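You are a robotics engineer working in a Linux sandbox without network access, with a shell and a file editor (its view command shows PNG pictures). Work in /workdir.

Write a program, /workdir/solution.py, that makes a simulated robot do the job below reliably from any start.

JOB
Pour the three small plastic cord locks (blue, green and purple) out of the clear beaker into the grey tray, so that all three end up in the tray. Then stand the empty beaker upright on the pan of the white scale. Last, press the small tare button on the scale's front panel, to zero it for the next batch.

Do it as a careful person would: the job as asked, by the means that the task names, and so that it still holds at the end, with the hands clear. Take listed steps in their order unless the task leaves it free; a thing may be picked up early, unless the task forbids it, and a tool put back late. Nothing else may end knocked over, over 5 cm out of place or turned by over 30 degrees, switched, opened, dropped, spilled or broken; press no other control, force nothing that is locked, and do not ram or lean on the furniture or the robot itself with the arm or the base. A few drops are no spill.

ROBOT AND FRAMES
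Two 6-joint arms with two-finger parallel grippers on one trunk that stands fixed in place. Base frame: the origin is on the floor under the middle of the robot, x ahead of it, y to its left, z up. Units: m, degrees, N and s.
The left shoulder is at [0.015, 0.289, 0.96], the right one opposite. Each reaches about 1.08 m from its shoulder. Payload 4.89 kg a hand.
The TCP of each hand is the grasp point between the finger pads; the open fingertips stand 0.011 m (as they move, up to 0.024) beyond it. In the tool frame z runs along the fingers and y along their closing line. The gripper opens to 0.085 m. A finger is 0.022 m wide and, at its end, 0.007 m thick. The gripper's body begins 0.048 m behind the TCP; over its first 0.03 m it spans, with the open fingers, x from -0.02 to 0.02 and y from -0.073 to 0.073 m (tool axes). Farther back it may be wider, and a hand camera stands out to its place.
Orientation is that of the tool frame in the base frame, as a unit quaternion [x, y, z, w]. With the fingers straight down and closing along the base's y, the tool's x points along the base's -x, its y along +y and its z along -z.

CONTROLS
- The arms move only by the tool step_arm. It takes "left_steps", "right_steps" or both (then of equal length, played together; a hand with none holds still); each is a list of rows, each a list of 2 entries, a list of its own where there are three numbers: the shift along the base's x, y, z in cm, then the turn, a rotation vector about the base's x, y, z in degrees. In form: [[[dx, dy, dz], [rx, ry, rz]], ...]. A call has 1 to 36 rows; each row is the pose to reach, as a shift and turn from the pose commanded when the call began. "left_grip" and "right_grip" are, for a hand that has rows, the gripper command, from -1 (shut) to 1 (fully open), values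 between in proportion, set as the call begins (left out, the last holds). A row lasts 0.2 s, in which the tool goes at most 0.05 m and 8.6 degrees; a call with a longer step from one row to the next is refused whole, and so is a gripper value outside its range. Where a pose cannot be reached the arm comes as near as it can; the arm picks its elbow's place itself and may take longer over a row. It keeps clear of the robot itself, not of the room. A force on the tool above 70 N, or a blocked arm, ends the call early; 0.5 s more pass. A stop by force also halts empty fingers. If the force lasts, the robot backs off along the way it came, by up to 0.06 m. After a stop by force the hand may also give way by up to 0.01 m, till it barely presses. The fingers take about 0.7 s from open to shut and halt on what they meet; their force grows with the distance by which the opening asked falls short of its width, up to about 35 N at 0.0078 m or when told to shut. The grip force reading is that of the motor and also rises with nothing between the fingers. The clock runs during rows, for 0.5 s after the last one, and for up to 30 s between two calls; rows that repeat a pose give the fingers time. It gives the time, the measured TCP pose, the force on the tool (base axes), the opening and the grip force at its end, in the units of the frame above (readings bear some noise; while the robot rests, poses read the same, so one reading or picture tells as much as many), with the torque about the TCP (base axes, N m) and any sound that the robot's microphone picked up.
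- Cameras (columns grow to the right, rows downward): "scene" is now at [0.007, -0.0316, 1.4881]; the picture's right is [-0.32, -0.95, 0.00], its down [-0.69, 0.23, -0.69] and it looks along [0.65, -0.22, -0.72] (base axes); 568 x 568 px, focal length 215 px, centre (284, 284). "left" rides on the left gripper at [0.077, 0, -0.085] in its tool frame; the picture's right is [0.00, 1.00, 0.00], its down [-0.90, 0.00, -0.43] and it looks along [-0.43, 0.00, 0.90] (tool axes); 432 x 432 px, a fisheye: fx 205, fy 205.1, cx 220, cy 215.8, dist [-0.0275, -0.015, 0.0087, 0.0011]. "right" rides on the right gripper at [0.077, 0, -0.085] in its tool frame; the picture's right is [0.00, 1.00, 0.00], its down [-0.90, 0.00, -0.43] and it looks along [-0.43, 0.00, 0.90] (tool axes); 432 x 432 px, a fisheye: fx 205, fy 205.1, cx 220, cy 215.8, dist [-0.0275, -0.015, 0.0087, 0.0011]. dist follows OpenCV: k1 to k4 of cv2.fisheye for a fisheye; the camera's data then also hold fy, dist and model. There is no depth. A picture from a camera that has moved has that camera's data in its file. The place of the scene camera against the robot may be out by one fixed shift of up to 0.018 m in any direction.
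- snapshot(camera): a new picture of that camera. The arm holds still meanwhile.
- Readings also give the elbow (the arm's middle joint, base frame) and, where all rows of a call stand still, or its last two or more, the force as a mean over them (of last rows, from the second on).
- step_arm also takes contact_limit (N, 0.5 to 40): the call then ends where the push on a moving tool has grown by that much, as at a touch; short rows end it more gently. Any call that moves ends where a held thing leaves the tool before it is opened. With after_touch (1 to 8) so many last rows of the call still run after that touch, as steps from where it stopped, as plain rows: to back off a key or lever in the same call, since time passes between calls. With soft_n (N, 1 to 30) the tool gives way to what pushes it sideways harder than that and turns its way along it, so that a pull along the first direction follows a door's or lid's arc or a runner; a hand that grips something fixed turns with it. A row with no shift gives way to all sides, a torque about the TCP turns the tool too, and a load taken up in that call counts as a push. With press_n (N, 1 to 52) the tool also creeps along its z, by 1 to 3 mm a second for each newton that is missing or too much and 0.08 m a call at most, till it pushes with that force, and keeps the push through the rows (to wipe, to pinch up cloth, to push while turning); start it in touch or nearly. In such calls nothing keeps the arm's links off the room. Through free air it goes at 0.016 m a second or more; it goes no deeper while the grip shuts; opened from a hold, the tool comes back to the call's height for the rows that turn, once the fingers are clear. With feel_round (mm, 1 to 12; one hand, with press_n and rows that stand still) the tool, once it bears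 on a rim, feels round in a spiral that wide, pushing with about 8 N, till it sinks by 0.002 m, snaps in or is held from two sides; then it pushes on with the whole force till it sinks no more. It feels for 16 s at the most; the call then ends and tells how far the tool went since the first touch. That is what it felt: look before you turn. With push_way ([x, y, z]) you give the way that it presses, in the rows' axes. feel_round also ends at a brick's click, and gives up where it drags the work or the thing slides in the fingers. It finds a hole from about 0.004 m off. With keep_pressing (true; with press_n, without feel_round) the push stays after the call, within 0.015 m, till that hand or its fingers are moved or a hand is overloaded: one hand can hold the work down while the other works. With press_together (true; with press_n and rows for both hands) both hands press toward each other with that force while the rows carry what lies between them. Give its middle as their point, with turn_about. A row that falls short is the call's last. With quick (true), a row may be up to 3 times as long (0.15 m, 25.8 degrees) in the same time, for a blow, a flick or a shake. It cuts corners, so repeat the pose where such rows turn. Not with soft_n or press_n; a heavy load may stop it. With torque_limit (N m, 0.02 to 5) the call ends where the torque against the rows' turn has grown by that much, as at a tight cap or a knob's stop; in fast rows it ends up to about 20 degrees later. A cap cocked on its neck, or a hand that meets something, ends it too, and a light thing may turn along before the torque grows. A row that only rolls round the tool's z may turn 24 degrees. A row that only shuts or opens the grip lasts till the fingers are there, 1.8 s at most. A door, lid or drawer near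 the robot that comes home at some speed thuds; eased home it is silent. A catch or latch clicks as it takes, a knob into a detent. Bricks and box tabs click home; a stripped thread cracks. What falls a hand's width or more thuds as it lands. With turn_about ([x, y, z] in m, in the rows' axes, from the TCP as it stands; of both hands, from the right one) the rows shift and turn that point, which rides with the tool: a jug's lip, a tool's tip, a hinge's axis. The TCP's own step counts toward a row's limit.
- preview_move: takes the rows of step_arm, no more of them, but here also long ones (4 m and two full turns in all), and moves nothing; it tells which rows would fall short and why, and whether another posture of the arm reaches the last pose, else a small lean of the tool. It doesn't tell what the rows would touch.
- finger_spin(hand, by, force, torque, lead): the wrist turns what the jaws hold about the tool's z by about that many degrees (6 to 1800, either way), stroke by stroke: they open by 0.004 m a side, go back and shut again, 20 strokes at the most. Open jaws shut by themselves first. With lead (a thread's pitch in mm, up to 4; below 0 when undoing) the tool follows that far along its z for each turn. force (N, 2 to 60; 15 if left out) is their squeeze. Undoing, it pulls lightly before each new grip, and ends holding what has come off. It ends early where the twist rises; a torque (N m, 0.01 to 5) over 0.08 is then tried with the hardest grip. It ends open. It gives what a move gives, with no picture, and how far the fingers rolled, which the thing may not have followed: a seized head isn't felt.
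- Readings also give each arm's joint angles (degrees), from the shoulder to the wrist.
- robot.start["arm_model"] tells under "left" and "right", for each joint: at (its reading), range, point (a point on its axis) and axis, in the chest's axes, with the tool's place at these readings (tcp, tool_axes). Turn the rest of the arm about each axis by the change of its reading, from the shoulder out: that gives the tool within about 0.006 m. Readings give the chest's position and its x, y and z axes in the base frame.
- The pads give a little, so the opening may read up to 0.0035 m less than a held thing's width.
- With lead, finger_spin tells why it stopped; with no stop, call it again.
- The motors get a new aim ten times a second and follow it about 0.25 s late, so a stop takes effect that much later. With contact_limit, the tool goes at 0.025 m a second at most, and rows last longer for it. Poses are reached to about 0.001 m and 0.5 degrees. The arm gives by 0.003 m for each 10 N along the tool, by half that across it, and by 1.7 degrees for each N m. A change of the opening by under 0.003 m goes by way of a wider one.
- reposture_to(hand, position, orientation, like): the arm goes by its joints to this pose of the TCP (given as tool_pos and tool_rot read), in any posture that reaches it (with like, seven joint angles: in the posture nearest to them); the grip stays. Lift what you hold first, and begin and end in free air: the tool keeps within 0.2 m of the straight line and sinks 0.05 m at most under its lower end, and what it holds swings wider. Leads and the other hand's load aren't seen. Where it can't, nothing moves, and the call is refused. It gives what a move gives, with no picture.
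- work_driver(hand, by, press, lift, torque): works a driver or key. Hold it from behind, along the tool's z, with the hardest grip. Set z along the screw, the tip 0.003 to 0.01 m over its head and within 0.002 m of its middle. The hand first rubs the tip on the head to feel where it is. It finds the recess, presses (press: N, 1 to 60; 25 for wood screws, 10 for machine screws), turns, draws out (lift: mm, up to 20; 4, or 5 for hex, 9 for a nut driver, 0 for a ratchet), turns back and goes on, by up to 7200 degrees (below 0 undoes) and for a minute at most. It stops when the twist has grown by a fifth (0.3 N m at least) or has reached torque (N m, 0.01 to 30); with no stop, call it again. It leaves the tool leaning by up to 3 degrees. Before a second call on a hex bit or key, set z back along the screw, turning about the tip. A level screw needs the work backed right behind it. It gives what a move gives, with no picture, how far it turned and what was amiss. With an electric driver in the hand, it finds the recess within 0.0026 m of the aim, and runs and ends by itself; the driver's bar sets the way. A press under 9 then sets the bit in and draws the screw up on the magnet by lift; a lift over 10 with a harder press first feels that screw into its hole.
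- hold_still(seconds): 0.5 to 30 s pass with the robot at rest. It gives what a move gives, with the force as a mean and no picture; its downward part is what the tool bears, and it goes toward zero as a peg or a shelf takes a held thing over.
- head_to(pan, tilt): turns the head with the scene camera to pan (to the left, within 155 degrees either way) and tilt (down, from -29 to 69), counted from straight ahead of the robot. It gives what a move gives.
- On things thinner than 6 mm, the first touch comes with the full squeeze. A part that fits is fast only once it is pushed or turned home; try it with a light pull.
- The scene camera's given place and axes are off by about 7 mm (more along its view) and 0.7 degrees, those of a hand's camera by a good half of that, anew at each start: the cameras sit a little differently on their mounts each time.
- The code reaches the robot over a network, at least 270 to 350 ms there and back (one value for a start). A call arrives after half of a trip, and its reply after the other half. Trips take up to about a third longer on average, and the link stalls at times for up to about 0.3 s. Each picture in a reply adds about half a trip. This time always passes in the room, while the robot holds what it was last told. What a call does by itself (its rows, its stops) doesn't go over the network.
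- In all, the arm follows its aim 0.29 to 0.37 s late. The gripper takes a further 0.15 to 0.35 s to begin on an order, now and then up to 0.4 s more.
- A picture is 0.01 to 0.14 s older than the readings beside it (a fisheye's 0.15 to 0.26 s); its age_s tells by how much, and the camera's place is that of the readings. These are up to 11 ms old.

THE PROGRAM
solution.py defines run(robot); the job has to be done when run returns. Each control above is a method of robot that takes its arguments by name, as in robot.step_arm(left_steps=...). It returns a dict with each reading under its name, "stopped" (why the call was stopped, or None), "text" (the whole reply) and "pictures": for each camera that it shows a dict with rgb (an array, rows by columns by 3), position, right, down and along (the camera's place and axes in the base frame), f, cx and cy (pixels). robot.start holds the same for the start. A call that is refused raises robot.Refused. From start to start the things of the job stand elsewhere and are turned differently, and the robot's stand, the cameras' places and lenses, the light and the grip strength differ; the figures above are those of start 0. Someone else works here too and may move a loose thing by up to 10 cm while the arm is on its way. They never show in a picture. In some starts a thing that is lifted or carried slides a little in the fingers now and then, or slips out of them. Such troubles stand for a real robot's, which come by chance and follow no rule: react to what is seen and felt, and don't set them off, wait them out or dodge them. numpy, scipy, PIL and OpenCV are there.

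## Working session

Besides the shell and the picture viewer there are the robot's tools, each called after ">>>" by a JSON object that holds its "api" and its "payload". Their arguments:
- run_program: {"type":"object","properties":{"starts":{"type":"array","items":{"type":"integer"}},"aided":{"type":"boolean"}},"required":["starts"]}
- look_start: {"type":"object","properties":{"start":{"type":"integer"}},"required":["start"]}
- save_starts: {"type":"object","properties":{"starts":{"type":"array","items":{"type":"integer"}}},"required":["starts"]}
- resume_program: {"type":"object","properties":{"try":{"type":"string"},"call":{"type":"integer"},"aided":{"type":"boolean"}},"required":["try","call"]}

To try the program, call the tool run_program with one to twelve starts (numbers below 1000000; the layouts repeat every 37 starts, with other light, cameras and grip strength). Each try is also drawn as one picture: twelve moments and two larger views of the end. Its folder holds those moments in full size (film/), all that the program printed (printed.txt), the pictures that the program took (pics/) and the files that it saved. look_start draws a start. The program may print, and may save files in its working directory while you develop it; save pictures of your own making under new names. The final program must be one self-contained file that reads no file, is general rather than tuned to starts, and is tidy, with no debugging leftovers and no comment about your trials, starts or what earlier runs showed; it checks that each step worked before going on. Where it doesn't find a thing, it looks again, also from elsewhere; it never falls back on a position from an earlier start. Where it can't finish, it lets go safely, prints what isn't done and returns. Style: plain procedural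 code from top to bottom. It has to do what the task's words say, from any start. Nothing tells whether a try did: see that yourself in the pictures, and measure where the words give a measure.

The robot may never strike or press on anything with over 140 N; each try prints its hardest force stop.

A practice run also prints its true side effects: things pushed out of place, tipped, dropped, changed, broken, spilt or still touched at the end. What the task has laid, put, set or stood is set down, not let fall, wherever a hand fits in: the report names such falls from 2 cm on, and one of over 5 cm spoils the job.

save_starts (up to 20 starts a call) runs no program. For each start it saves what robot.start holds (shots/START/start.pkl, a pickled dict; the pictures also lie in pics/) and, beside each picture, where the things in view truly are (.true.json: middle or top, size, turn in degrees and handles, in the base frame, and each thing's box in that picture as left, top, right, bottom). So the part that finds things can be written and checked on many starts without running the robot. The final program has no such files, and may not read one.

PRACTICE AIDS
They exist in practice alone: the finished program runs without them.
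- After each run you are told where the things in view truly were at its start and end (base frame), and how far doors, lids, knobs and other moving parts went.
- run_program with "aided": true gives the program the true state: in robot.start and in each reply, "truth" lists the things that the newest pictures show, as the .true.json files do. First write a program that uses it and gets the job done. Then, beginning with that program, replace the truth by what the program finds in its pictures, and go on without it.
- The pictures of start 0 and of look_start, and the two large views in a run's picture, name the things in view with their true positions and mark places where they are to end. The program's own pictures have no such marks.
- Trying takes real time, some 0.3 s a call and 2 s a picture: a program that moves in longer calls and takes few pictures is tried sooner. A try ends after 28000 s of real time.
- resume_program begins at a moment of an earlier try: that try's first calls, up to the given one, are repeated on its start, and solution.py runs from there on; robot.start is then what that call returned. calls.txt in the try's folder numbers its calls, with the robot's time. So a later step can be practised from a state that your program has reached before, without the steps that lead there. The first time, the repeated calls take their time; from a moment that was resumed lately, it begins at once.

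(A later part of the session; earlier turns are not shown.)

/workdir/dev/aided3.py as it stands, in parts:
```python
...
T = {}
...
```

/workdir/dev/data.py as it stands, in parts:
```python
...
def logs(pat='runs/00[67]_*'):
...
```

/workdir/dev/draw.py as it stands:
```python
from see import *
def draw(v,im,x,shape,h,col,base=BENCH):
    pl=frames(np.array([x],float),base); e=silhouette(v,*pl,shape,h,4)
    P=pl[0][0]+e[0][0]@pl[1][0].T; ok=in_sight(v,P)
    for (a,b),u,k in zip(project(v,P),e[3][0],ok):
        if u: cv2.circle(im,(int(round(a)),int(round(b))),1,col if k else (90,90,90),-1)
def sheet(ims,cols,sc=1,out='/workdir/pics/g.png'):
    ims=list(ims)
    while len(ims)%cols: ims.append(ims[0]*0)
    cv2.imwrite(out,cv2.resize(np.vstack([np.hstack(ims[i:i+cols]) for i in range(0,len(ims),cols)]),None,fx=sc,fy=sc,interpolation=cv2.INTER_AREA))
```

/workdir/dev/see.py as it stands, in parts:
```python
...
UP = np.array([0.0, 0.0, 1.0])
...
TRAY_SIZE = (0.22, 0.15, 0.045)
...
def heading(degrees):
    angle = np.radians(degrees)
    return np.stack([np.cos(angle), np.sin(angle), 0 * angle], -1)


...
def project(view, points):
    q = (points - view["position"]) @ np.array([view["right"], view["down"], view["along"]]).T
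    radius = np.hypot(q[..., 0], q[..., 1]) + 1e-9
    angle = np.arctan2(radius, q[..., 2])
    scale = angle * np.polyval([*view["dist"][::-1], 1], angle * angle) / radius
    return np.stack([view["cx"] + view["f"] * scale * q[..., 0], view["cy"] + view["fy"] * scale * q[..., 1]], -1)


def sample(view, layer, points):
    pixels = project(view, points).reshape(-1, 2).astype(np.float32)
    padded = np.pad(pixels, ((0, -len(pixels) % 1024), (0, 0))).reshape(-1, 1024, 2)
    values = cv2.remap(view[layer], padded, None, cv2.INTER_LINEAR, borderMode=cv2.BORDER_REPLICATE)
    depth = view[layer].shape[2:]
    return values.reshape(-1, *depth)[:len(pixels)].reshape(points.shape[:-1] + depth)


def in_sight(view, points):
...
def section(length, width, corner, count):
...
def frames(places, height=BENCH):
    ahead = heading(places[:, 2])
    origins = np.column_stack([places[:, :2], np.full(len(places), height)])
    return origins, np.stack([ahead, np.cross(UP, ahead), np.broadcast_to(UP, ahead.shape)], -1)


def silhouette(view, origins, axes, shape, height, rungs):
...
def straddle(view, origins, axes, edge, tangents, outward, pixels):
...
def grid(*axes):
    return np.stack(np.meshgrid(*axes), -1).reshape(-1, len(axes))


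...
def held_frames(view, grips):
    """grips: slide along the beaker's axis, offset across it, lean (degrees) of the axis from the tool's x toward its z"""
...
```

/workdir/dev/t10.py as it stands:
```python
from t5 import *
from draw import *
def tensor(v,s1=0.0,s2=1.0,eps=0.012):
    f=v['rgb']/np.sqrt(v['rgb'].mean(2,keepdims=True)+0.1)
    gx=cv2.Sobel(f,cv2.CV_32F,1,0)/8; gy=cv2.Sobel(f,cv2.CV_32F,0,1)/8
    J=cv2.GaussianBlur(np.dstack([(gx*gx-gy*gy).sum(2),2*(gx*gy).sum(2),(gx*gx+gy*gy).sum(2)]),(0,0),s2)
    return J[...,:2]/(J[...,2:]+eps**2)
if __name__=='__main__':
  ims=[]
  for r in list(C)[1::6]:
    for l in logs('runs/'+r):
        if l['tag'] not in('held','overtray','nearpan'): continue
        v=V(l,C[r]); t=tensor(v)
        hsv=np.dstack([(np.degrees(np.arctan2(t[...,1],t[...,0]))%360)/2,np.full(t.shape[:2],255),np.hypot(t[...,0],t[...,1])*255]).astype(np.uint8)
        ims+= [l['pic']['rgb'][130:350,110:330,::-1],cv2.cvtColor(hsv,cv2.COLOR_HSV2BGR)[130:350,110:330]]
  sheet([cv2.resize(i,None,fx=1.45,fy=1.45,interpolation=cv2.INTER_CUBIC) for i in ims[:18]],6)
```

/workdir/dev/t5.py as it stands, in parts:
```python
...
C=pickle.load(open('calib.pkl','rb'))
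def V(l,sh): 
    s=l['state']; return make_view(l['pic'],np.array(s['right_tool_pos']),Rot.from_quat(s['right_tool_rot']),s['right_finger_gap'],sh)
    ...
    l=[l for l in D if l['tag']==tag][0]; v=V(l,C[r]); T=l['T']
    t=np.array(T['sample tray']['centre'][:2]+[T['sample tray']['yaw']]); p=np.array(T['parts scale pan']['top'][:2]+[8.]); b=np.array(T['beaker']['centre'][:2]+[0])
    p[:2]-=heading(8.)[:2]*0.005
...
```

View /workdir/pics/g.png

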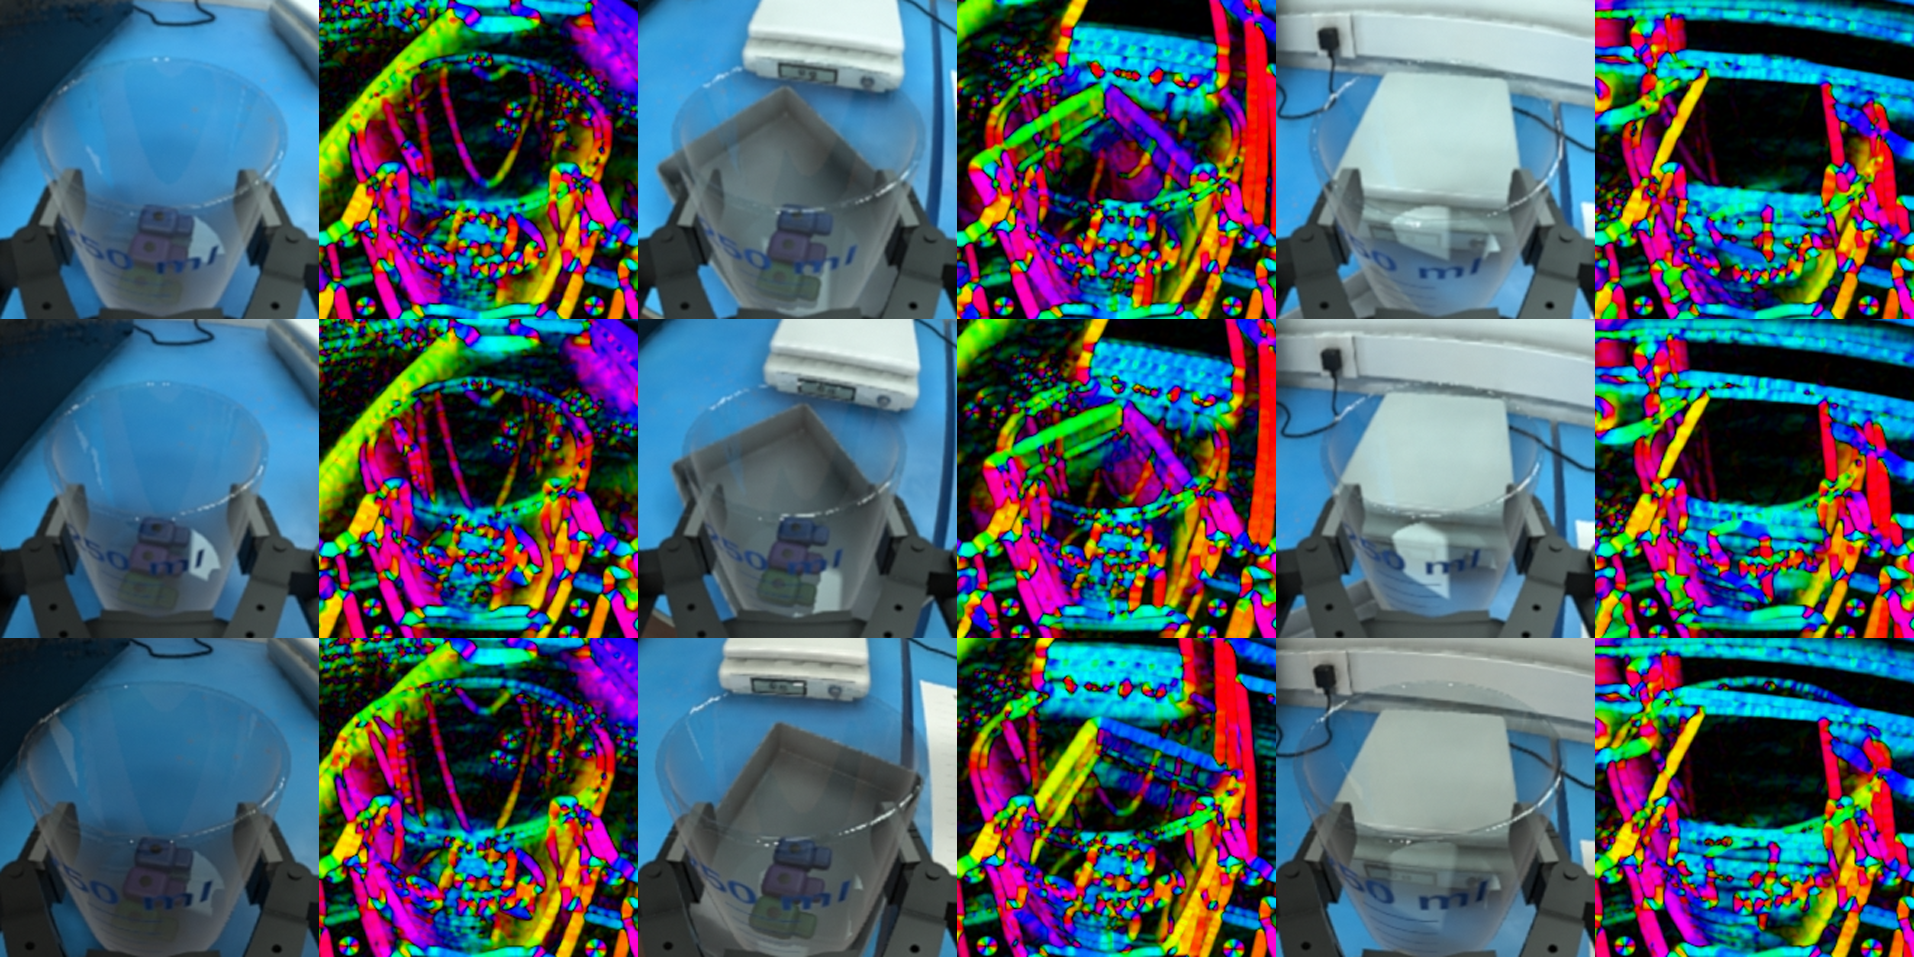

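```bash
cd /workdir/dev && cat > t11.py <<'E'
from t5 import *
from draw import *
ims=[];acc=[]
for r in list(C):
    for l in logs('runs/'+r):
        if l['tag'] not in('held','beaker0.00') : continue
        v=V(l,C[r]); c=np.array(l['T']['beaker']['centre'])
        a,rr=np.meshgrid(np.arange(-180,180,1.0),np.arange(0.026,0.046,0.0002))
        P=c+UP*0.045+heading(a+12)*rr[...,None]
        acc.append(sample(v,'rgb',P))
ims=[np.clip(x[...,::-1]*200,0,255).astype(np.uint8) for x in acc[1::3][:9]+[np.mean(acc,0)]]
for im in ims: im[45,::6]=(0,0,255)
sheet(ims,2,2.5)
E
python t11.py
```

```text
(no output)
```

View /workdir/pics/g.png

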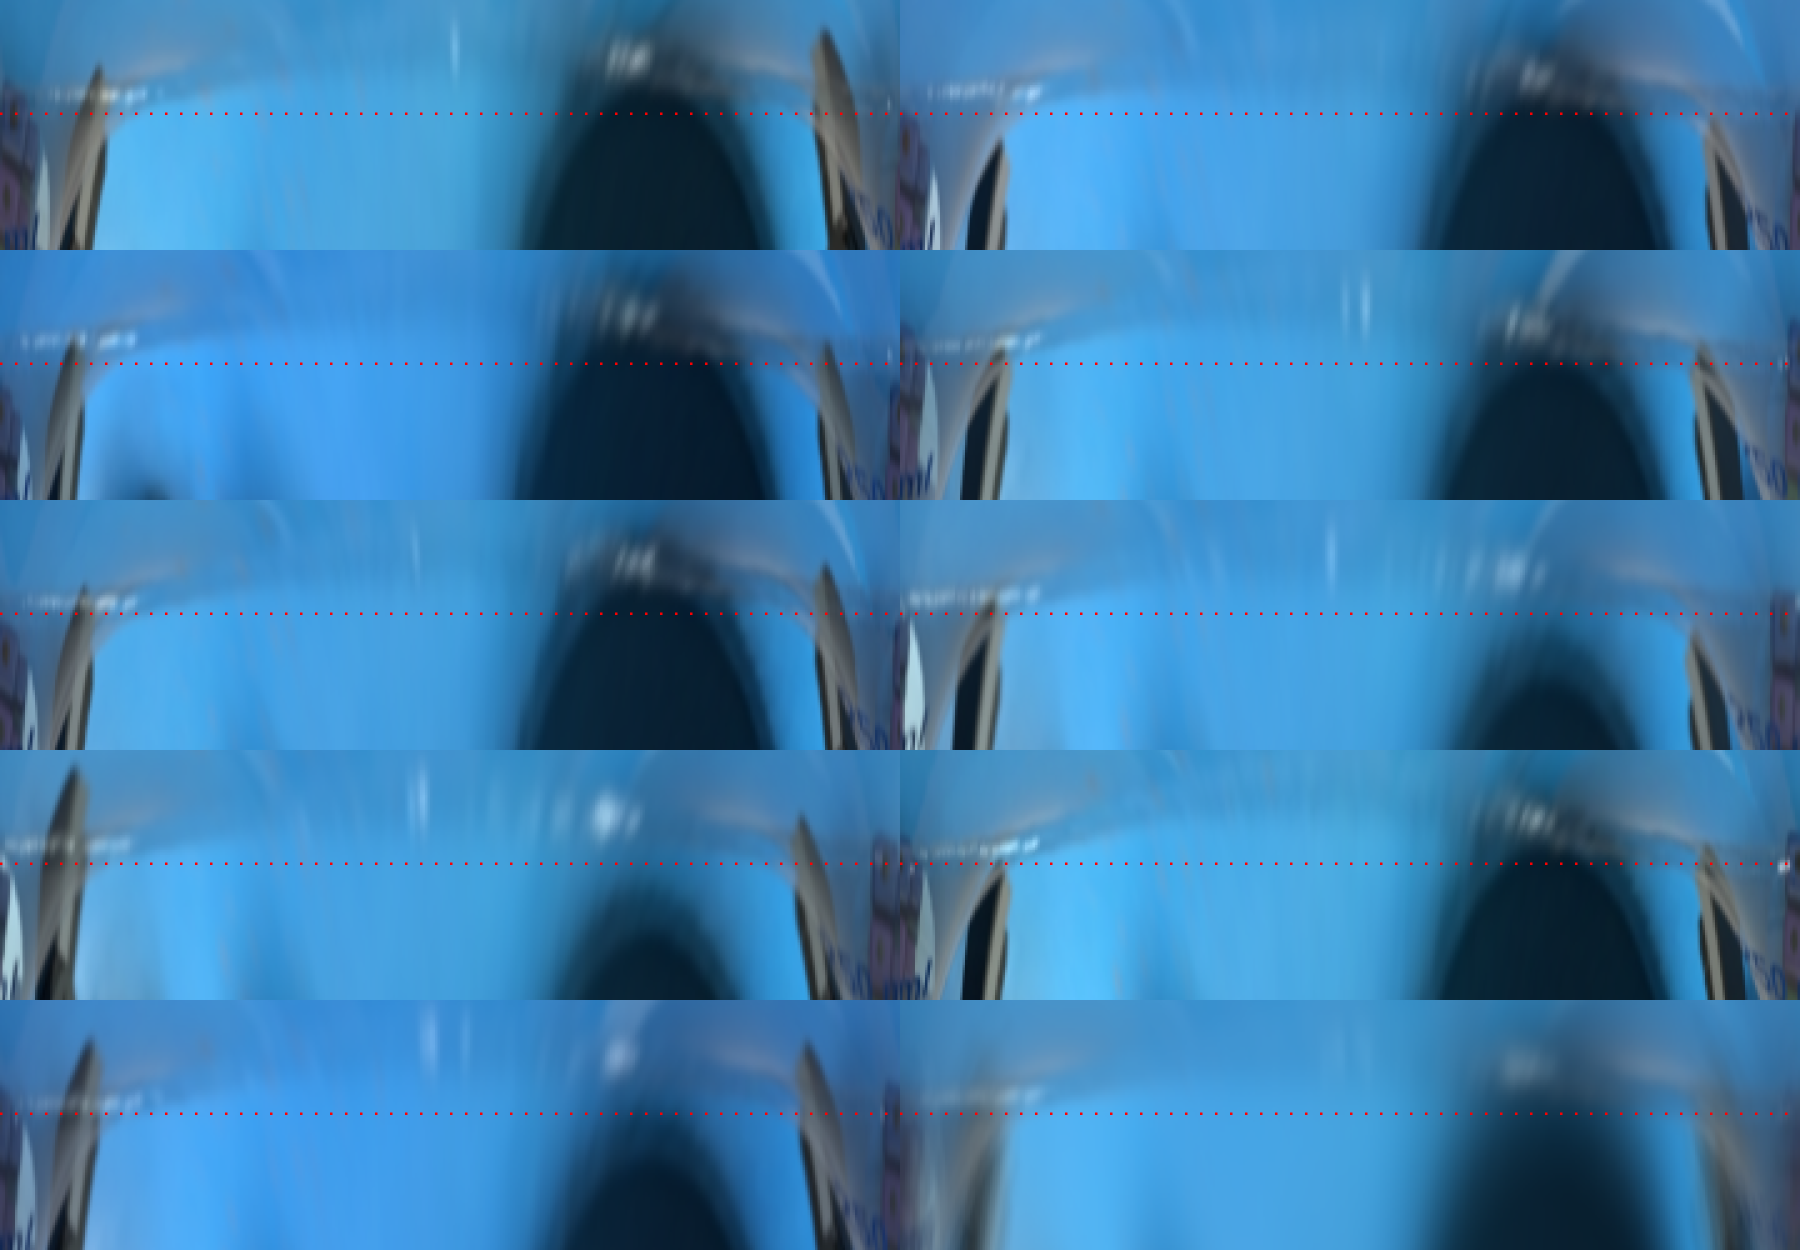

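```bash
cd /workdir/dev && cat > t12.py <<'E'
from t5 import *
from t10 import tensor
from draw import *
from collections import defaultdict
SH=section(0.069,0.069,0.0345,48); H=0.089
G=grid(np.arange(0.03,0.092,0.0015),np.arange(-0.008,0.0081,0.004),np.arange(-46,13,2.))
def samp(img,uv):
    p=uv.reshape(-1,2).astype(np.float32); q=np.pad(p,((0,-len(p)%1024),(0,0))).reshape(-1,1024,2)
    o=cv2.remap(img,q,None,cv2.INTER_LINEAR,borderMode=cv2.BORDER_REPLICATE); d=img.shape[2:]
    return o.reshape(-1,*d)[:len(p)].reshape(uv.shape[:-1]+d)
OUT={}
for r in C:
    geo=None
    for l in logs('runs/'+r):
        if l['tag'] not in('held','lift','overtray','roll90','steep','back','nearpan','overpan','down'): continue
        v=V(l,C[r]); T=l['T']['beaker']
        pl=held_frames(v,G)
        if geo is None:
            e=silhouette(v,*pl,SH,H,12); e=[a[...,48:,:] for a in e[:3]]+[e[3][:,48:]]
            P,S=straddle(v,*pl,*e[:3],1); ok=in_sight(v,P); uv=project(v,P); n=project(v,P+S)-uv; n/=np.linalg.norm(n,axis=-1,keepdims=True)
            geo=1; far=e[3][:,:48]; 
        F={}
        def part(name,s):
            s=s*ok
            F[name+'far']=(s[:,:48]*far).sum(1)/28; F[name+'near']=(s[:,:48]*~far).sum(1)/20; F[name+'flank']=s[:,48:].sum(1)/np.maximum(ok[:,48:].sum(1),10)
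        part('g',np.tanh((samp(v['glass'],uv-2*n)-samp(v['glass'],uv+2*n))/0.08))
        part('G',np.tanh((samp(v['glass'],uv-2*n)-samp(v['glass'],uv+2*n))/0.4))
        t=samp(tensor(v,eps=0.008),uv); part('o',t[...,0]*(n[...,0]**2-n[...,1]**2)+t[...,1]*2*n[...,0]*n[...,1])
        f=v['rgb']; a,b,c=samp(f,uv-3*n),samp(f,uv),samp(f,uv+3*n)
        part('r',np.tanh(np.minimum(b-a,b-c)[...,0]/0.03).clip(0))
        ce=pl[0]+pl[1][:,:,2]*0.045; err=v['turn'].inv().apply(ce-T['centre']); tilt=np.degrees(np.arccos(pl[1][:,2,2]))-T['tilt']
        OUT[r,l['i'],l['tag']]=({k:x.astype(np.float16) for k,x in F.items()},np.column_stack([err[:,0]*1e3,err[:,2]*1e3,tilt]).astype(np.float16))
pickle.dump((G,OUT),open('/tmp/feat.pkl','wb'))
E
time python t12.py
cat > t13.py <<'E'
import pickle,numpy as np
from scipy.optimize import minimize
G,O=pickle.load(open('/tmp/feat.pkl','rb'))
K=list(O); names=list(O[K[0]][0])
X=np.array([[O[k][0][n] for n in names]+[(G[:,1]/0.008)**2] for k in K],np.float32); names+=['off']
E=np.array([O[k][1] for k in K],np.float32)
good=(np.abs(E[...,0])<4)&(np.abs(E[...,1])<5)&(np.abs(E[...,2])<5)
def f(w):
    s=np.einsum('knh,n->kh',X,w.astype(np.float32)); s=s-s.max(1,keepdims=True); p=np.exp(s); q=p*good+1e-12*good; 
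    L=-(np.log(q.sum(1)+1e-20)-np.log(p.sum(1))).mean()+0.001*(w**2).sum()
    g=np.einsum('knh,kh->n',X,p/p.sum(1,keepdims=True)-q/(q.sum(1,keepdims=True)+1e-20))/len(K)+0.002*w
    return L,g
w=minimize(f,np.zeros(len(names)),jac=True,method='L-BFGS-B',options=dict(maxiter=60)).x
print(dict(zip(names,np.round(w,1).tolist())))
def ev(w):
  s=np.einsum('knh,n->kh',X,w); e=E[np.arange(len(K)),s.argmax(1)]
  for t in('held','lift','overtray','roll90','steep','back','nearpan','overpan','down'):
    m=np.array([k[2]==t for k in K]); a=e[m]; print(t.ljust(9),np.round(np.median(a,0),1),np.round(a.std(0),1),np.round(np.abs(a).max(0),1),((np.abs(a[:,0])>7)|(np.abs(a[:,2])>9)).sum(), np.round([s.max(1)[m].min(),s.max(1)[m].max()],1))
ev(w)
E
time python t13.py
```

```text
{'gfar': 7.7, 'gnear': -1.2, 'gflank': 1.7, 'Gfar': -0.3, 'Gnear': -1.3, 'Gflank': 5.7, 'ofar': 9.3, 'onear': 3.5, 'oflank': 2.0, 'rfar': 2.1, 'rnear': 2.1, 'rflank': -2.9, 'off': -3.7}
held      [0.2 0.2 0.4] [0.6 1.2 0.9] [1.2 1.9 2.1] 0 [19.  24.6]
lift      [-0.1 -0.1  0.2] [0.8 2.8 2.9] [ 2.1 10.7 12.7] 1 [15.5 22. ]
overtray  [-0.2 -0.1 -0. ] [1.  1.5 3.1] [1.8 4.4 7.7] 0 [15.6 20.9]
roll90    [-0.1  0.7  0.1] [7.8 2.2 1.8] [27.2  7.3  6.3] 2 [11.5 20. ]
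steep     [-1.4  0.6  0.7] [4.2 2.1 3.7] [17.2  5.2 10.6] 3 [13.5 18.5]
back      [-0.   0.3 -0. ] [9.8 1.5 3.6] [31.   4.  10.1] 2 [16.8 24.2]
nearpan   [-0.7  0.4  2. ] [1.5 2.8 2.7] [2.7 8.6 6.6] 0 [16.4 22. ]
overpan   [-1.1  0.9  3.9] [10.7  3.2  6. ] [32.4  9.1 22.1] 5 [17.4 22.4]
down      [-0.6  0.9  0.4] [1.  1.4 2.4] [3.  4.2 6.6] 0 [16.1 21.5]
real	0m13.155s
user	0m15.952s
sys	0m0.786s

real	0m0.806s
user	0m1.114s
sys	0m0.165s
```

```bash
cd /workdir/dev && cat > t14.py <<'E'
import pickle,numpy as np
G,O=pickle.load(open('/tmp/feat.pkl','rb'))
K=list(O); names=list(O[K[0]][0])
X=np.array([[O[k][0][n] for n in names]+[(G[:,1]/0.008)**2] for k in K],np.float32); names+=['off']
E=np.array([O[k][1] for k in K],np.float32)
def ev(W):
  w=np.array([W.get(n,0) for n in names],np.float32)
  s=np.einsum('knh,n->kh',X,w); e=E[np.arange(len(K)),s.argmax(1)]
  bad=lambda a:(np.abs(a[:,0])>7)|(np.abs(a[:,2])>9)
  pairs=[(i,i+1) for i in range(len(K)-1) if K[i][0]==K[i+1][0] and np.abs(E[i,0,:2]-E[i+1,0,:2]).max()<1.8]
  e2=np.array([E[j,(s[i]+s[j]).argmax()] for i,j in pairs])
  print(W,'\n  single bad',bad(e).sum(),len(e),'pairs bad',bad(e2).sum(),len(e2),np.round(e2.std(0),1),np.round(np.abs(e2).max(0),1),[K[j] for (i,j),b in zip(pairs,bad(e2)) if b])
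ev(dict(gfar=8,Gflank=6,ofar=9,onear=4,oflank=2,off=-3.7))
ev(dict(gfar=8,gflank=5,ofar=8,onear=5,oflank=5,off=-3.7))
ev(dict(gfar=8,gflank=5,ofar=8,onear=5,off=-3.7))
ev(dict(gfar=8,gflank=5,ofar=8,onear=5,off=-8))
ev(dict(gfar=8,Gflank=6,ofar=8,onear=5,off=-3.7))
ev(dict(gfar=8,gflank=6,off=-3.7))
ev(dict(ofar=8,onear=5,oflank=5,off=-3.7))
ev(dict(gfar=8,ofar=8,onear=5,off=-3.7))
E
python t14.py
```

```text
{'gfar': 8, 'Gflank': 6, 'ofar': 9, 'onear': 4, 'oflank': 2, 'off': -3.7} 
  single bad 17 155 pairs bad 6 125 [2.9 1.8 2.7] [22.2  9.  11.3] [('006_start0', 9, 'steep'), ('006_start3', 10, 'back'), ('007_start10', 9, 'steep'), ('007_start10', 12, 'overpan'), ('007_start11', 10, 'back'), ('007_start12', 19, 'overpan')]
{'gfar': 8, 'gflank': 5, 'ofar': 8, 'onear': 5, 'oflank': 5, 'off': -3.7} 
  single bad 21 155 pairs bad 11 125 [6.1 2.3 2.9] [32.1  9.  11.3] [('006_start0', 9, 'steep'), ('006_start1', 10, 'back'), ('006_start14', 8, 'roll90'), ('006_start3', 10, 'back'), ('007_start10', 9, 'steep'), ('007_start10', 12, 'overpan'), ('007_start12', 17, 'back'), ('007_start12', 19, 'overpan'), ('007_start2', 10, 'back'), ('007_start5', 9, 'steep'), ('007_start9', 13, 'down')]
{'gfar': 8, 'gflank': 5, 'ofar': 8, 'onear': 5, 'off': -3.7} 
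  single bad 26 155 pairs bad 6 125 [4.2 2.  2.8] [27.3  9.  11.3] [('006_start1', 10, 'back'), ('006_start3', 10, 'back'), ('007_start10', 9, 'steep'), ('007_start12', 17, 'back'), ('007_start12', 19, 'overpan'), ('007_start5', 9, 'steep')]
{'gfar': 8, 'gflank': 5, 'ofar': 8, 'onear': 5, 'off': -8} 
  single bad 24 155 pairs bad 6 125 [4.2 2.2 2.9] [27.3  9.  11.3] [('006_start1', 10, 'back'), ('006_start3', 10, 'back'), ('007_start10', 9, 'steep'), ('007_start12', 17, 'back'), ('007_start12', 19, 'overpan'), ('007_start5', 9, 'steep')]
{'gfar': 8, 'Gflank': 6, 'ofar': 8, 'onear': 5, 'off': -3.7} 
  single bad 19 155 pairs bad 5 125 [3.1 2.  2.9] [25.6  9.  11.3] [('006_start3', 10, 'back'), ('006_start3', 11, 'nearpan'), ('007_start10', 9, 'steep'), ('007_start12', 17, 'back'), ('007_start12', 19, 'overpan')]
{'gfar': 8, 'gflank': 6, 'off': -3.7} 
  single bad 43 155 pairs bad 23 125 [10.   3.4  4.2] [42.8 12.8 12.2] [('006_start0', 9, 'steep'), ('006_start1', 10, 'back'), ('006_start1', 13, 'down'), ('006_start14', 8, 'roll90'), ('006_start14', 13, 'down'), ('006_start23', 10, 'back'), ('006_start23', 11, 'nearpan'), ('006_start3', 10, 'back'), ('006_start3', 13, 'down'), ('006_start6', 12, 'overpan'), ('006_start6', 13, 'down'), ('007_start10', 8, 'roll90'), ('007_start10', 9, 'steep'), ('007_start10', 12, 'overpan'), ('007_start10', 13, 'down'), ('007_start11', 10, 'back'), ('007_start12', 17, 'back'), ('007_start13', 13, 'down'), ('007_start2', 12, 'overpan'), ('007_start9', 7, 'overtray'), ('007_start9', 10, 'back'), ('007_start9', 12, 'overpan'), ('007_start9', 13, 'down')]
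{'ofar': 8, 'onear': 5, 'oflank': 5, 'off': -3.7} 
  single bad 53 155 pairs bad 14 125 [6.5 2.5 3. ] [29.4 10.6 15.7] [('006_start0', 8, 'roll90'), ('006_start0', 9, 'steep'), ('006_start1', 9, 'steep'), ('006_start14', 10, 'back'), ('006_start23', 10, 'back'), ('006_start3', 10, 'back'), ('006_start3', 11, 'nearpan'), ('006_start6', 10, 'back'), ('007_start10', 10, 'back'), ('007_start11', 10, 'back'), ('007_start12', 20, 'down'), ('007_start2', 9, 'steep'), ('007_start2', 10, 'back'), ('007_start5', 9, 'steep')]
{'gfar': 8, 'ofar': 8, 'onear': 5, 'off': -3.7} 
  single bad 44 155 pairs bad 18 125 [6.2 5.  6.8] [37.3 24.9 32.5] [('006_start0', 9, 'steep'), ('006_start1', 10, 'back'), ('006_start23', 9, 'steep'), ('006_start23', 12, 'overpan'), ('006_start3', 10, 'back'), ('006_start3', 12, 'overpan'), ('007_start10', 9, 'steep'), ('007_start11', 10, 'back'), ('007_start12', 17, 'back'), ('007_start12', 19, 'overpan'), ('007_start12', 20, 'down'), ('007_start2', 10, 'back'), ('007_start5', 9, 'steep'), ('007_start7', 9, 'steep'), ('007_start8', 10, 'back'), ('007_start8', 12, 'overpan'), ('007_start8', 13, 'down'), ('007_start9', 10, 'back')]
```

```bash
cd /workdir/dev && cat > t15.py <<'E'
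from t5 import *
from draw import *
ims=[]
for r in list(C)[::2]:
    for l in logs('runs/'+r):
        if l['tag'] not in('panel','above','after') : continue
        v=V(l,C[r]); c=np.array(l['T']['parts scale pan']['top'])*[1,1,0]+UP*0.823
        a,b=np.meshgrid(np.arange(0.09,-0.09,-0.0003),np.arange(0.025,-0.025,-0.0003))
        P=c-heading(8.)*0.133+heading(98.)*a[...,None]+UP*b[...,None]
        im=np.clip(sample(v,'rgb',P)[...,::-1]*230,0,255).astype(np.uint8)
        cv2.drawMarker(im,(int((0.09+0.052)/0.0003),83),(0,0,255),0,8); cv2.putText(im,r[4:]+l['tag'],(3,14),0,0.5,(0,255,255),1)
        ims.append(im)
sheet(ims,3)
E
python t15.py
```

```text
(no output)
```

View /workdir/pics/g.png

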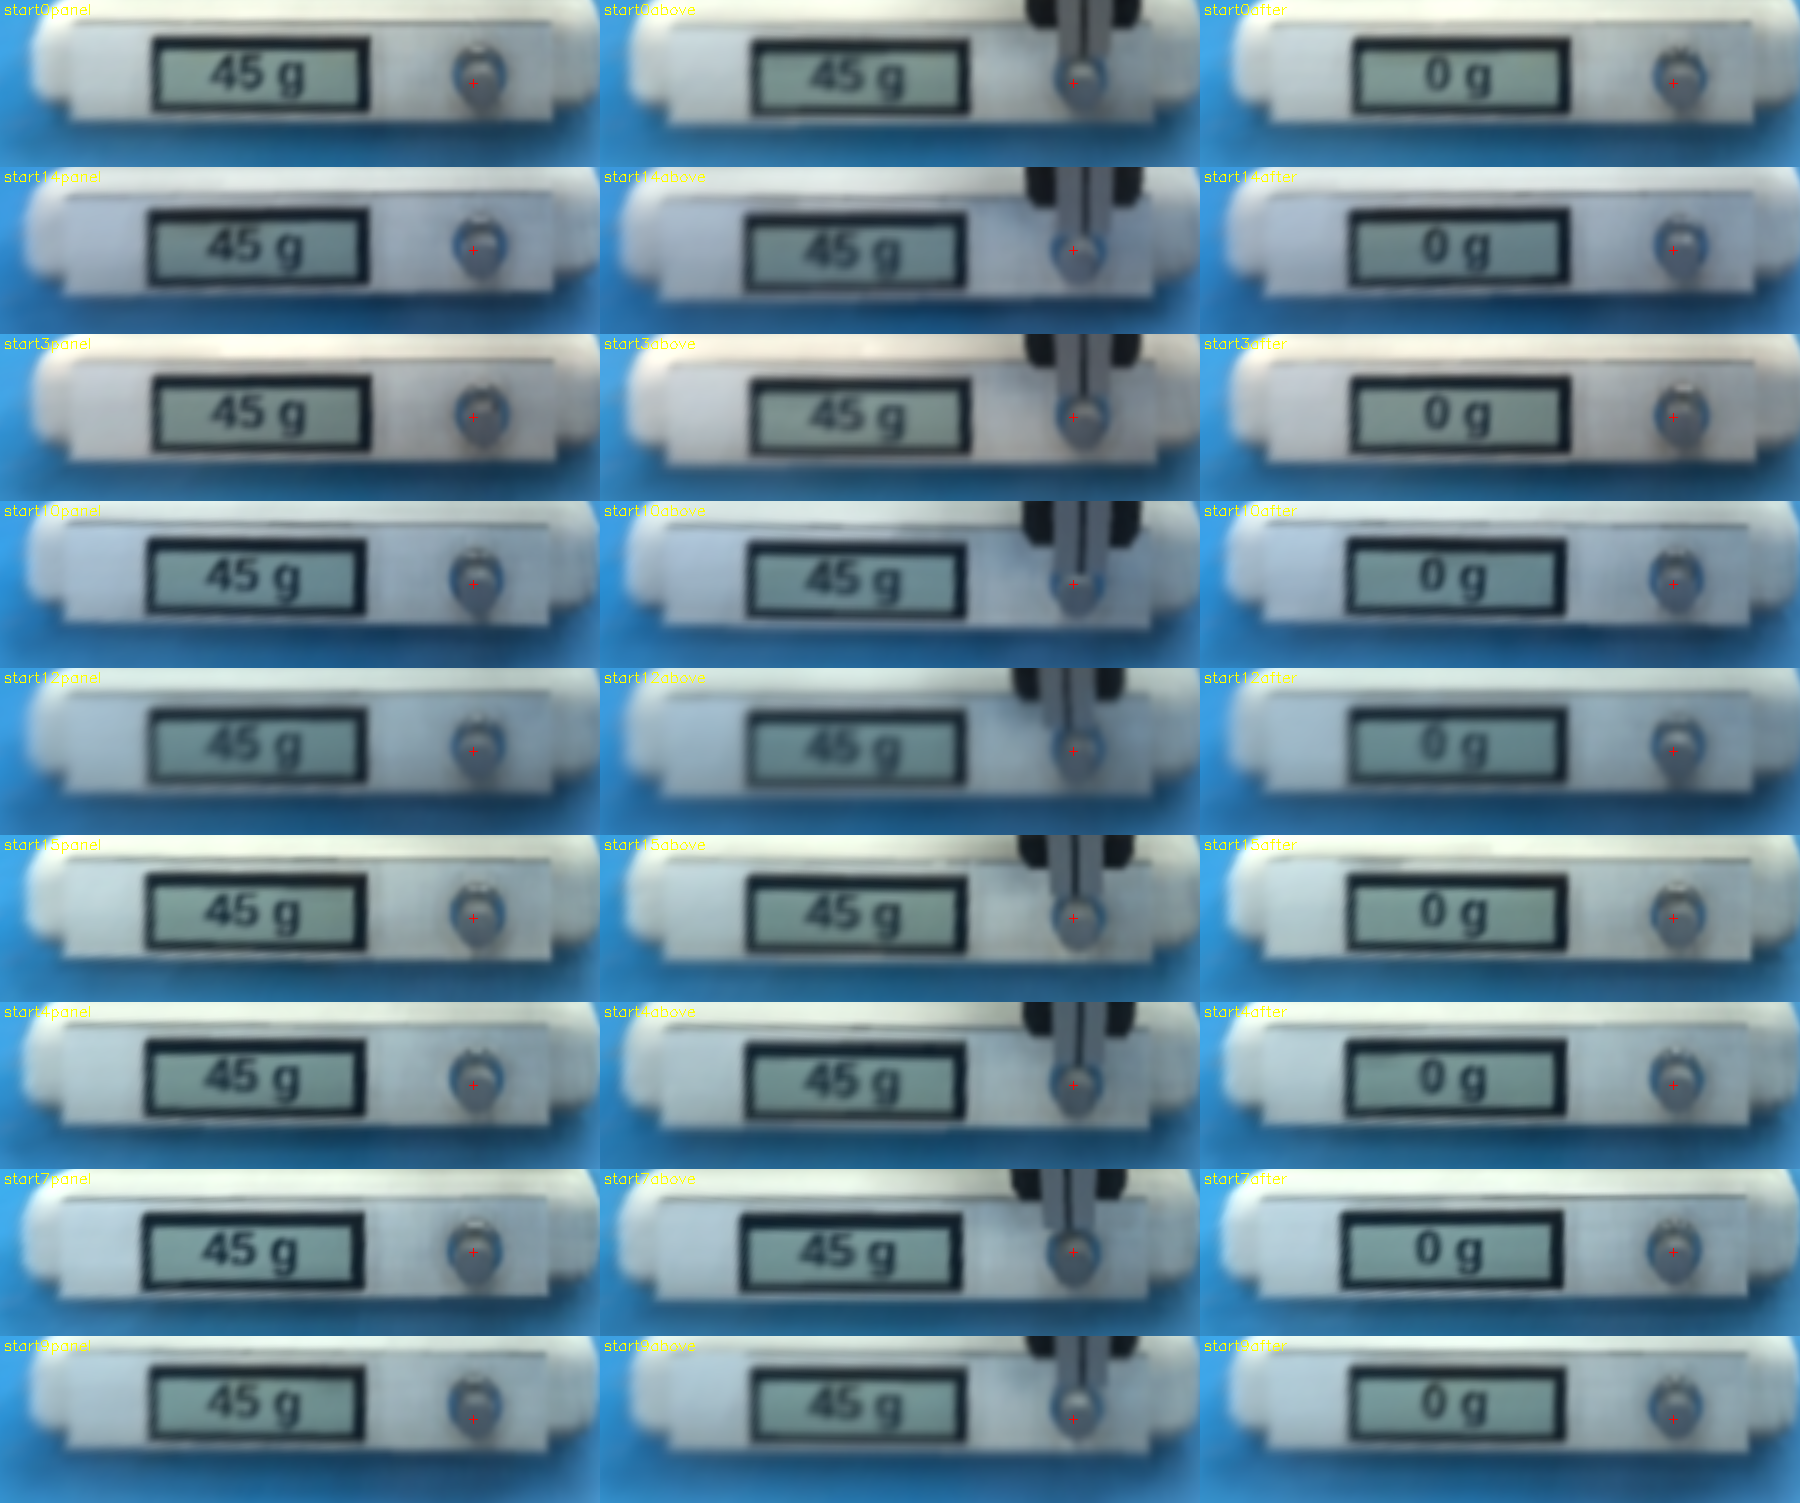

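```bash
cd /workdir/dev && cat > t16.py <<'E'
from t5 import *
def tool_frame(azimuth, pitch, roll=0.0):
    z = heading(azimuth)*np.cos(np.radians(pitch)) - UP*np.sin(np.radians(pitch)); y = heading(azimuth+90.)
    return Rot.from_matrix(np.column_stack([np.cross(y, z), y, z])) * Rot.from_euler('z', roll, degrees=True)
a=np.random.default_rng(0).uniform(-1,1,(3000,2)); a=a[np.hypot(*a.T)<1][:400]*0.125
P=np.column_stack([a,np.full(len(a),0.82)])
ax=np.array([np.cos(np.radians(12)),0,-np.sin(np.radians(12))])
for H in(0.17,0.22):
 for pitch in(30,40,50):
  for roll in(0,45,60,75,90):
    R=tool_frame(0.,pitch,180+roll); best=None
    for dx in np.arange(-0.2,0.1,0.02):
      for dy in np.arange(-0.1,0.16,0.02):
        cam=np.array([dx,dy,0.8+H]); v=dict(position=cam,turn=R,tcp=cam-R.apply([0.077,0,-0.085]),along=R.apply([-0.43,0,0.9]),gap=0.067)
        ok=in_sight(v,P); d=R.inv().apply(P-cam); d/=np.linalg.norm(d,axis=1,keepdims=True)
        Q=np.array([0.077,0,-0.085])+d[:,None]*np.arange(0.04,0.17,0.004)[:,None]; h=Q@ax; rr=np.linalg.norm(Q-h[...,None]*ax,axis=-1)
        ok&=~((rr<0.035)&(h>-0.042)&(h<0.048)).any(1)
        s=ok.mean()-0.8*np.hypot(dx,dy)
        if best is None or s>best[0]: best=(s,ok.mean(),dx,dy,*v['tcp'])
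    print(H,pitch,roll,np.round(best,2))
import pickle
S=[pickle.load(open(f'/workdir/shots/{i}/start.pkl','rb')) for i in range(37)]
for k in('left_tool_pos','right_tool_pos','left_tool_rot','right_tool_rot'):
    a=np.array([s[k] for s in S]); print(k,a.min(0),a.max(0))
E
python t16.py; grep -h -i -A3 "refus" ../runs/007_start3/printed.txt | head; tail -3 ../runs/007_start3/calls.txt | cut -c1-400
```

```text
0.17 30 0 [ 0.77  0.96 -0.2   0.14 -0.16  0.14  0.86]
0.17 30 45 [ 0.81  0.98 -0.2   0.08 -0.15  0.13  0.88]
0.17 30 60 [ 0.79  0.95 -0.2   0.06 -0.15  0.13  0.89]
0.17 30 75 [ 0.78  0.95 -0.2   0.06 -0.14  0.13  0.91]
0.17 30 90 [ 0.77  0.93 -0.2   0.06 -0.13  0.14  0.93]
0.17 40 0 [ 0.82  1.   -0.2   0.1  -0.18  0.1   0.86]
0.17 40 45 [ 0.83  0.99 -0.2   0.06 -0.17  0.11  0.87]
0.17 40 60 [ 0.82  0.98 -0.2   0.06 -0.16  0.13  0.89]
0.17 40 75 [ 0.79  0.96 -0.2   0.06 -0.15  0.13  0.9 ]
0.17 40 90 [ 0.78  0.94 -0.2   0.06 -0.13  0.14  0.92]
0.17 50 0 [ 0.85  0.99 -0.18  0.   -0.18  0.    0.86]
0.17 50 45 [ 0.84  0.99 -0.18  0.04 -0.17  0.09  0.87]
0.17 50 60 [ 0.82  0.97 -0.18  0.04 -0.15  0.11  0.88]
0.17 50 75 [ 0.81  0.97 -0.2   0.04 -0.16  0.11  0.89]
0.17 50 90 [ 0.79  0.96 -0.2   0.04 -0.15  0.12  0.9 ]
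0.22 30 0 [ 0.64  0.83 -0.2   0.14 -0.16  0.14  0.91]
0.22 30 45 [ 0.81  0.99 -0.2   0.1  -0.15  0.15  0.93]
0.22 30 60 [ 0.81  0.98 -0.2   0.08 -0.15  0.15  0.94]
0.22 30 75 [ 0.8   0.97 -0.2   0.06 -0.14  0.13  0.96]
0.22 30 90 [ 0.81  0.98 -0.2   0.04 -0.13  0.12  0.98]
0.22 40 0 [ 0.75  0.95 -0.2   0.14 -0.18  0.14  0.91]
0.22 40 45 [ 0.83  0.98 -0.16  0.1  -0.13  0.15  0.92]
0.22 40 60 [ 0.83  0.98 -0.18  0.08 -0.14  0.15  0.94]
0.22 40 75 [ 0.82  0.99 -0.2   0.06 -0.15  0.13  0.95]
0.22 40 90 [ 0.82  0.98 -0.2   0.06 -0.13  0.14  0.97]
0.22 50 0 [ 0.82  0.98 -0.2  -0.04 -0.2  -0.04  0.91]
0.22 50 45 [ 0.86  0.99 -0.14  0.08 -0.13  0.13  0.92]
0.22 50 60 [ 0.85  0.98 -0.16  0.06 -0.13  0.13  0.93]
0.22 50 75 [ 0.84  0.97 -0.16  0.06 -0.12  0.13  0.94]
0.22 50 90 [ 0.83  0.98 -0.18  0.06 -0.13  0.14  0.95]
left_tool_pos [0.3775 0.0906 1.1291] [0.6033 0.2749 1.2312]
right_tool_pos [ 0.4307 -0.3309  1.1337] [ 0.6082 -0.1384  1.2355]
left_tool_rot [0. 1. 0. 0.] [0. 1. 0. 0.]
right_tool_rot [0. 1. 0. 0.] [0.    1.    0.001 0.001]
Refused: it found no way there; nothing moved
6 13.1 s step_arm
7 14.8 s step_arm
8 15.1 s snapshot
```

```bash
cd /workdir/dev && cat >> see.py <<'E'


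def outline_mask(view, points):
    mask = np.zeros(view["light"].shape, np.uint8)
    return cv2.fillPoly(mask, [np.round(project(view, points)).astype(np.int32)], 1) > 0


def lock_colours(view, tray, hold=None):
    origin, axes = frames(tray[None])
    spots = grid(np.arange(-0.104, 0.105, 0.002), np.arange(-0.069, 0.07, 0.002), [TRAY_SIZE[2]]) @ axes[0].T + origin
    seen = in_sight(view, spots)
    logs = np.log(sample(view, "rgb", spots)[seen] + 0.03)
    hue = logs[:, [0, 2]] - logs[:, 1:2]
    return hue - np.median(hue, 0)
E
cat > t17.py <<'E'
from t5 import *
from draw import *
ims=[]
for tag in('away','normal','steep','roll90'):
  H=np.zeros((400,400),np.float32)
  for r in list(C):
    l=[l for l in logs('runs/'+r) if l['tag']==tag][0]
    v=V(l,C[r]); T=l['T']['sample tray']; h=lock_colours(v,np.array(T['centre'][:2]+[T['yaw']]))
    q=np.clip((h*[200,-200]+200).astype(int),0,399); np.add.at(H,(q[:,1],q[:,0]),1)
  im=cv2.cvtColor(np.clip(np.log1p(H)*120,0,255).astype(np.uint8),cv2.COLOR_GRAY2BGR)
  for k in range(0,400,40): im[k,::4]=im[::4,k]=(0,0,255)
  ims.append(im)
sheet(ims,4,1.15)
E
python t17.py
```

```text
(no output)
```

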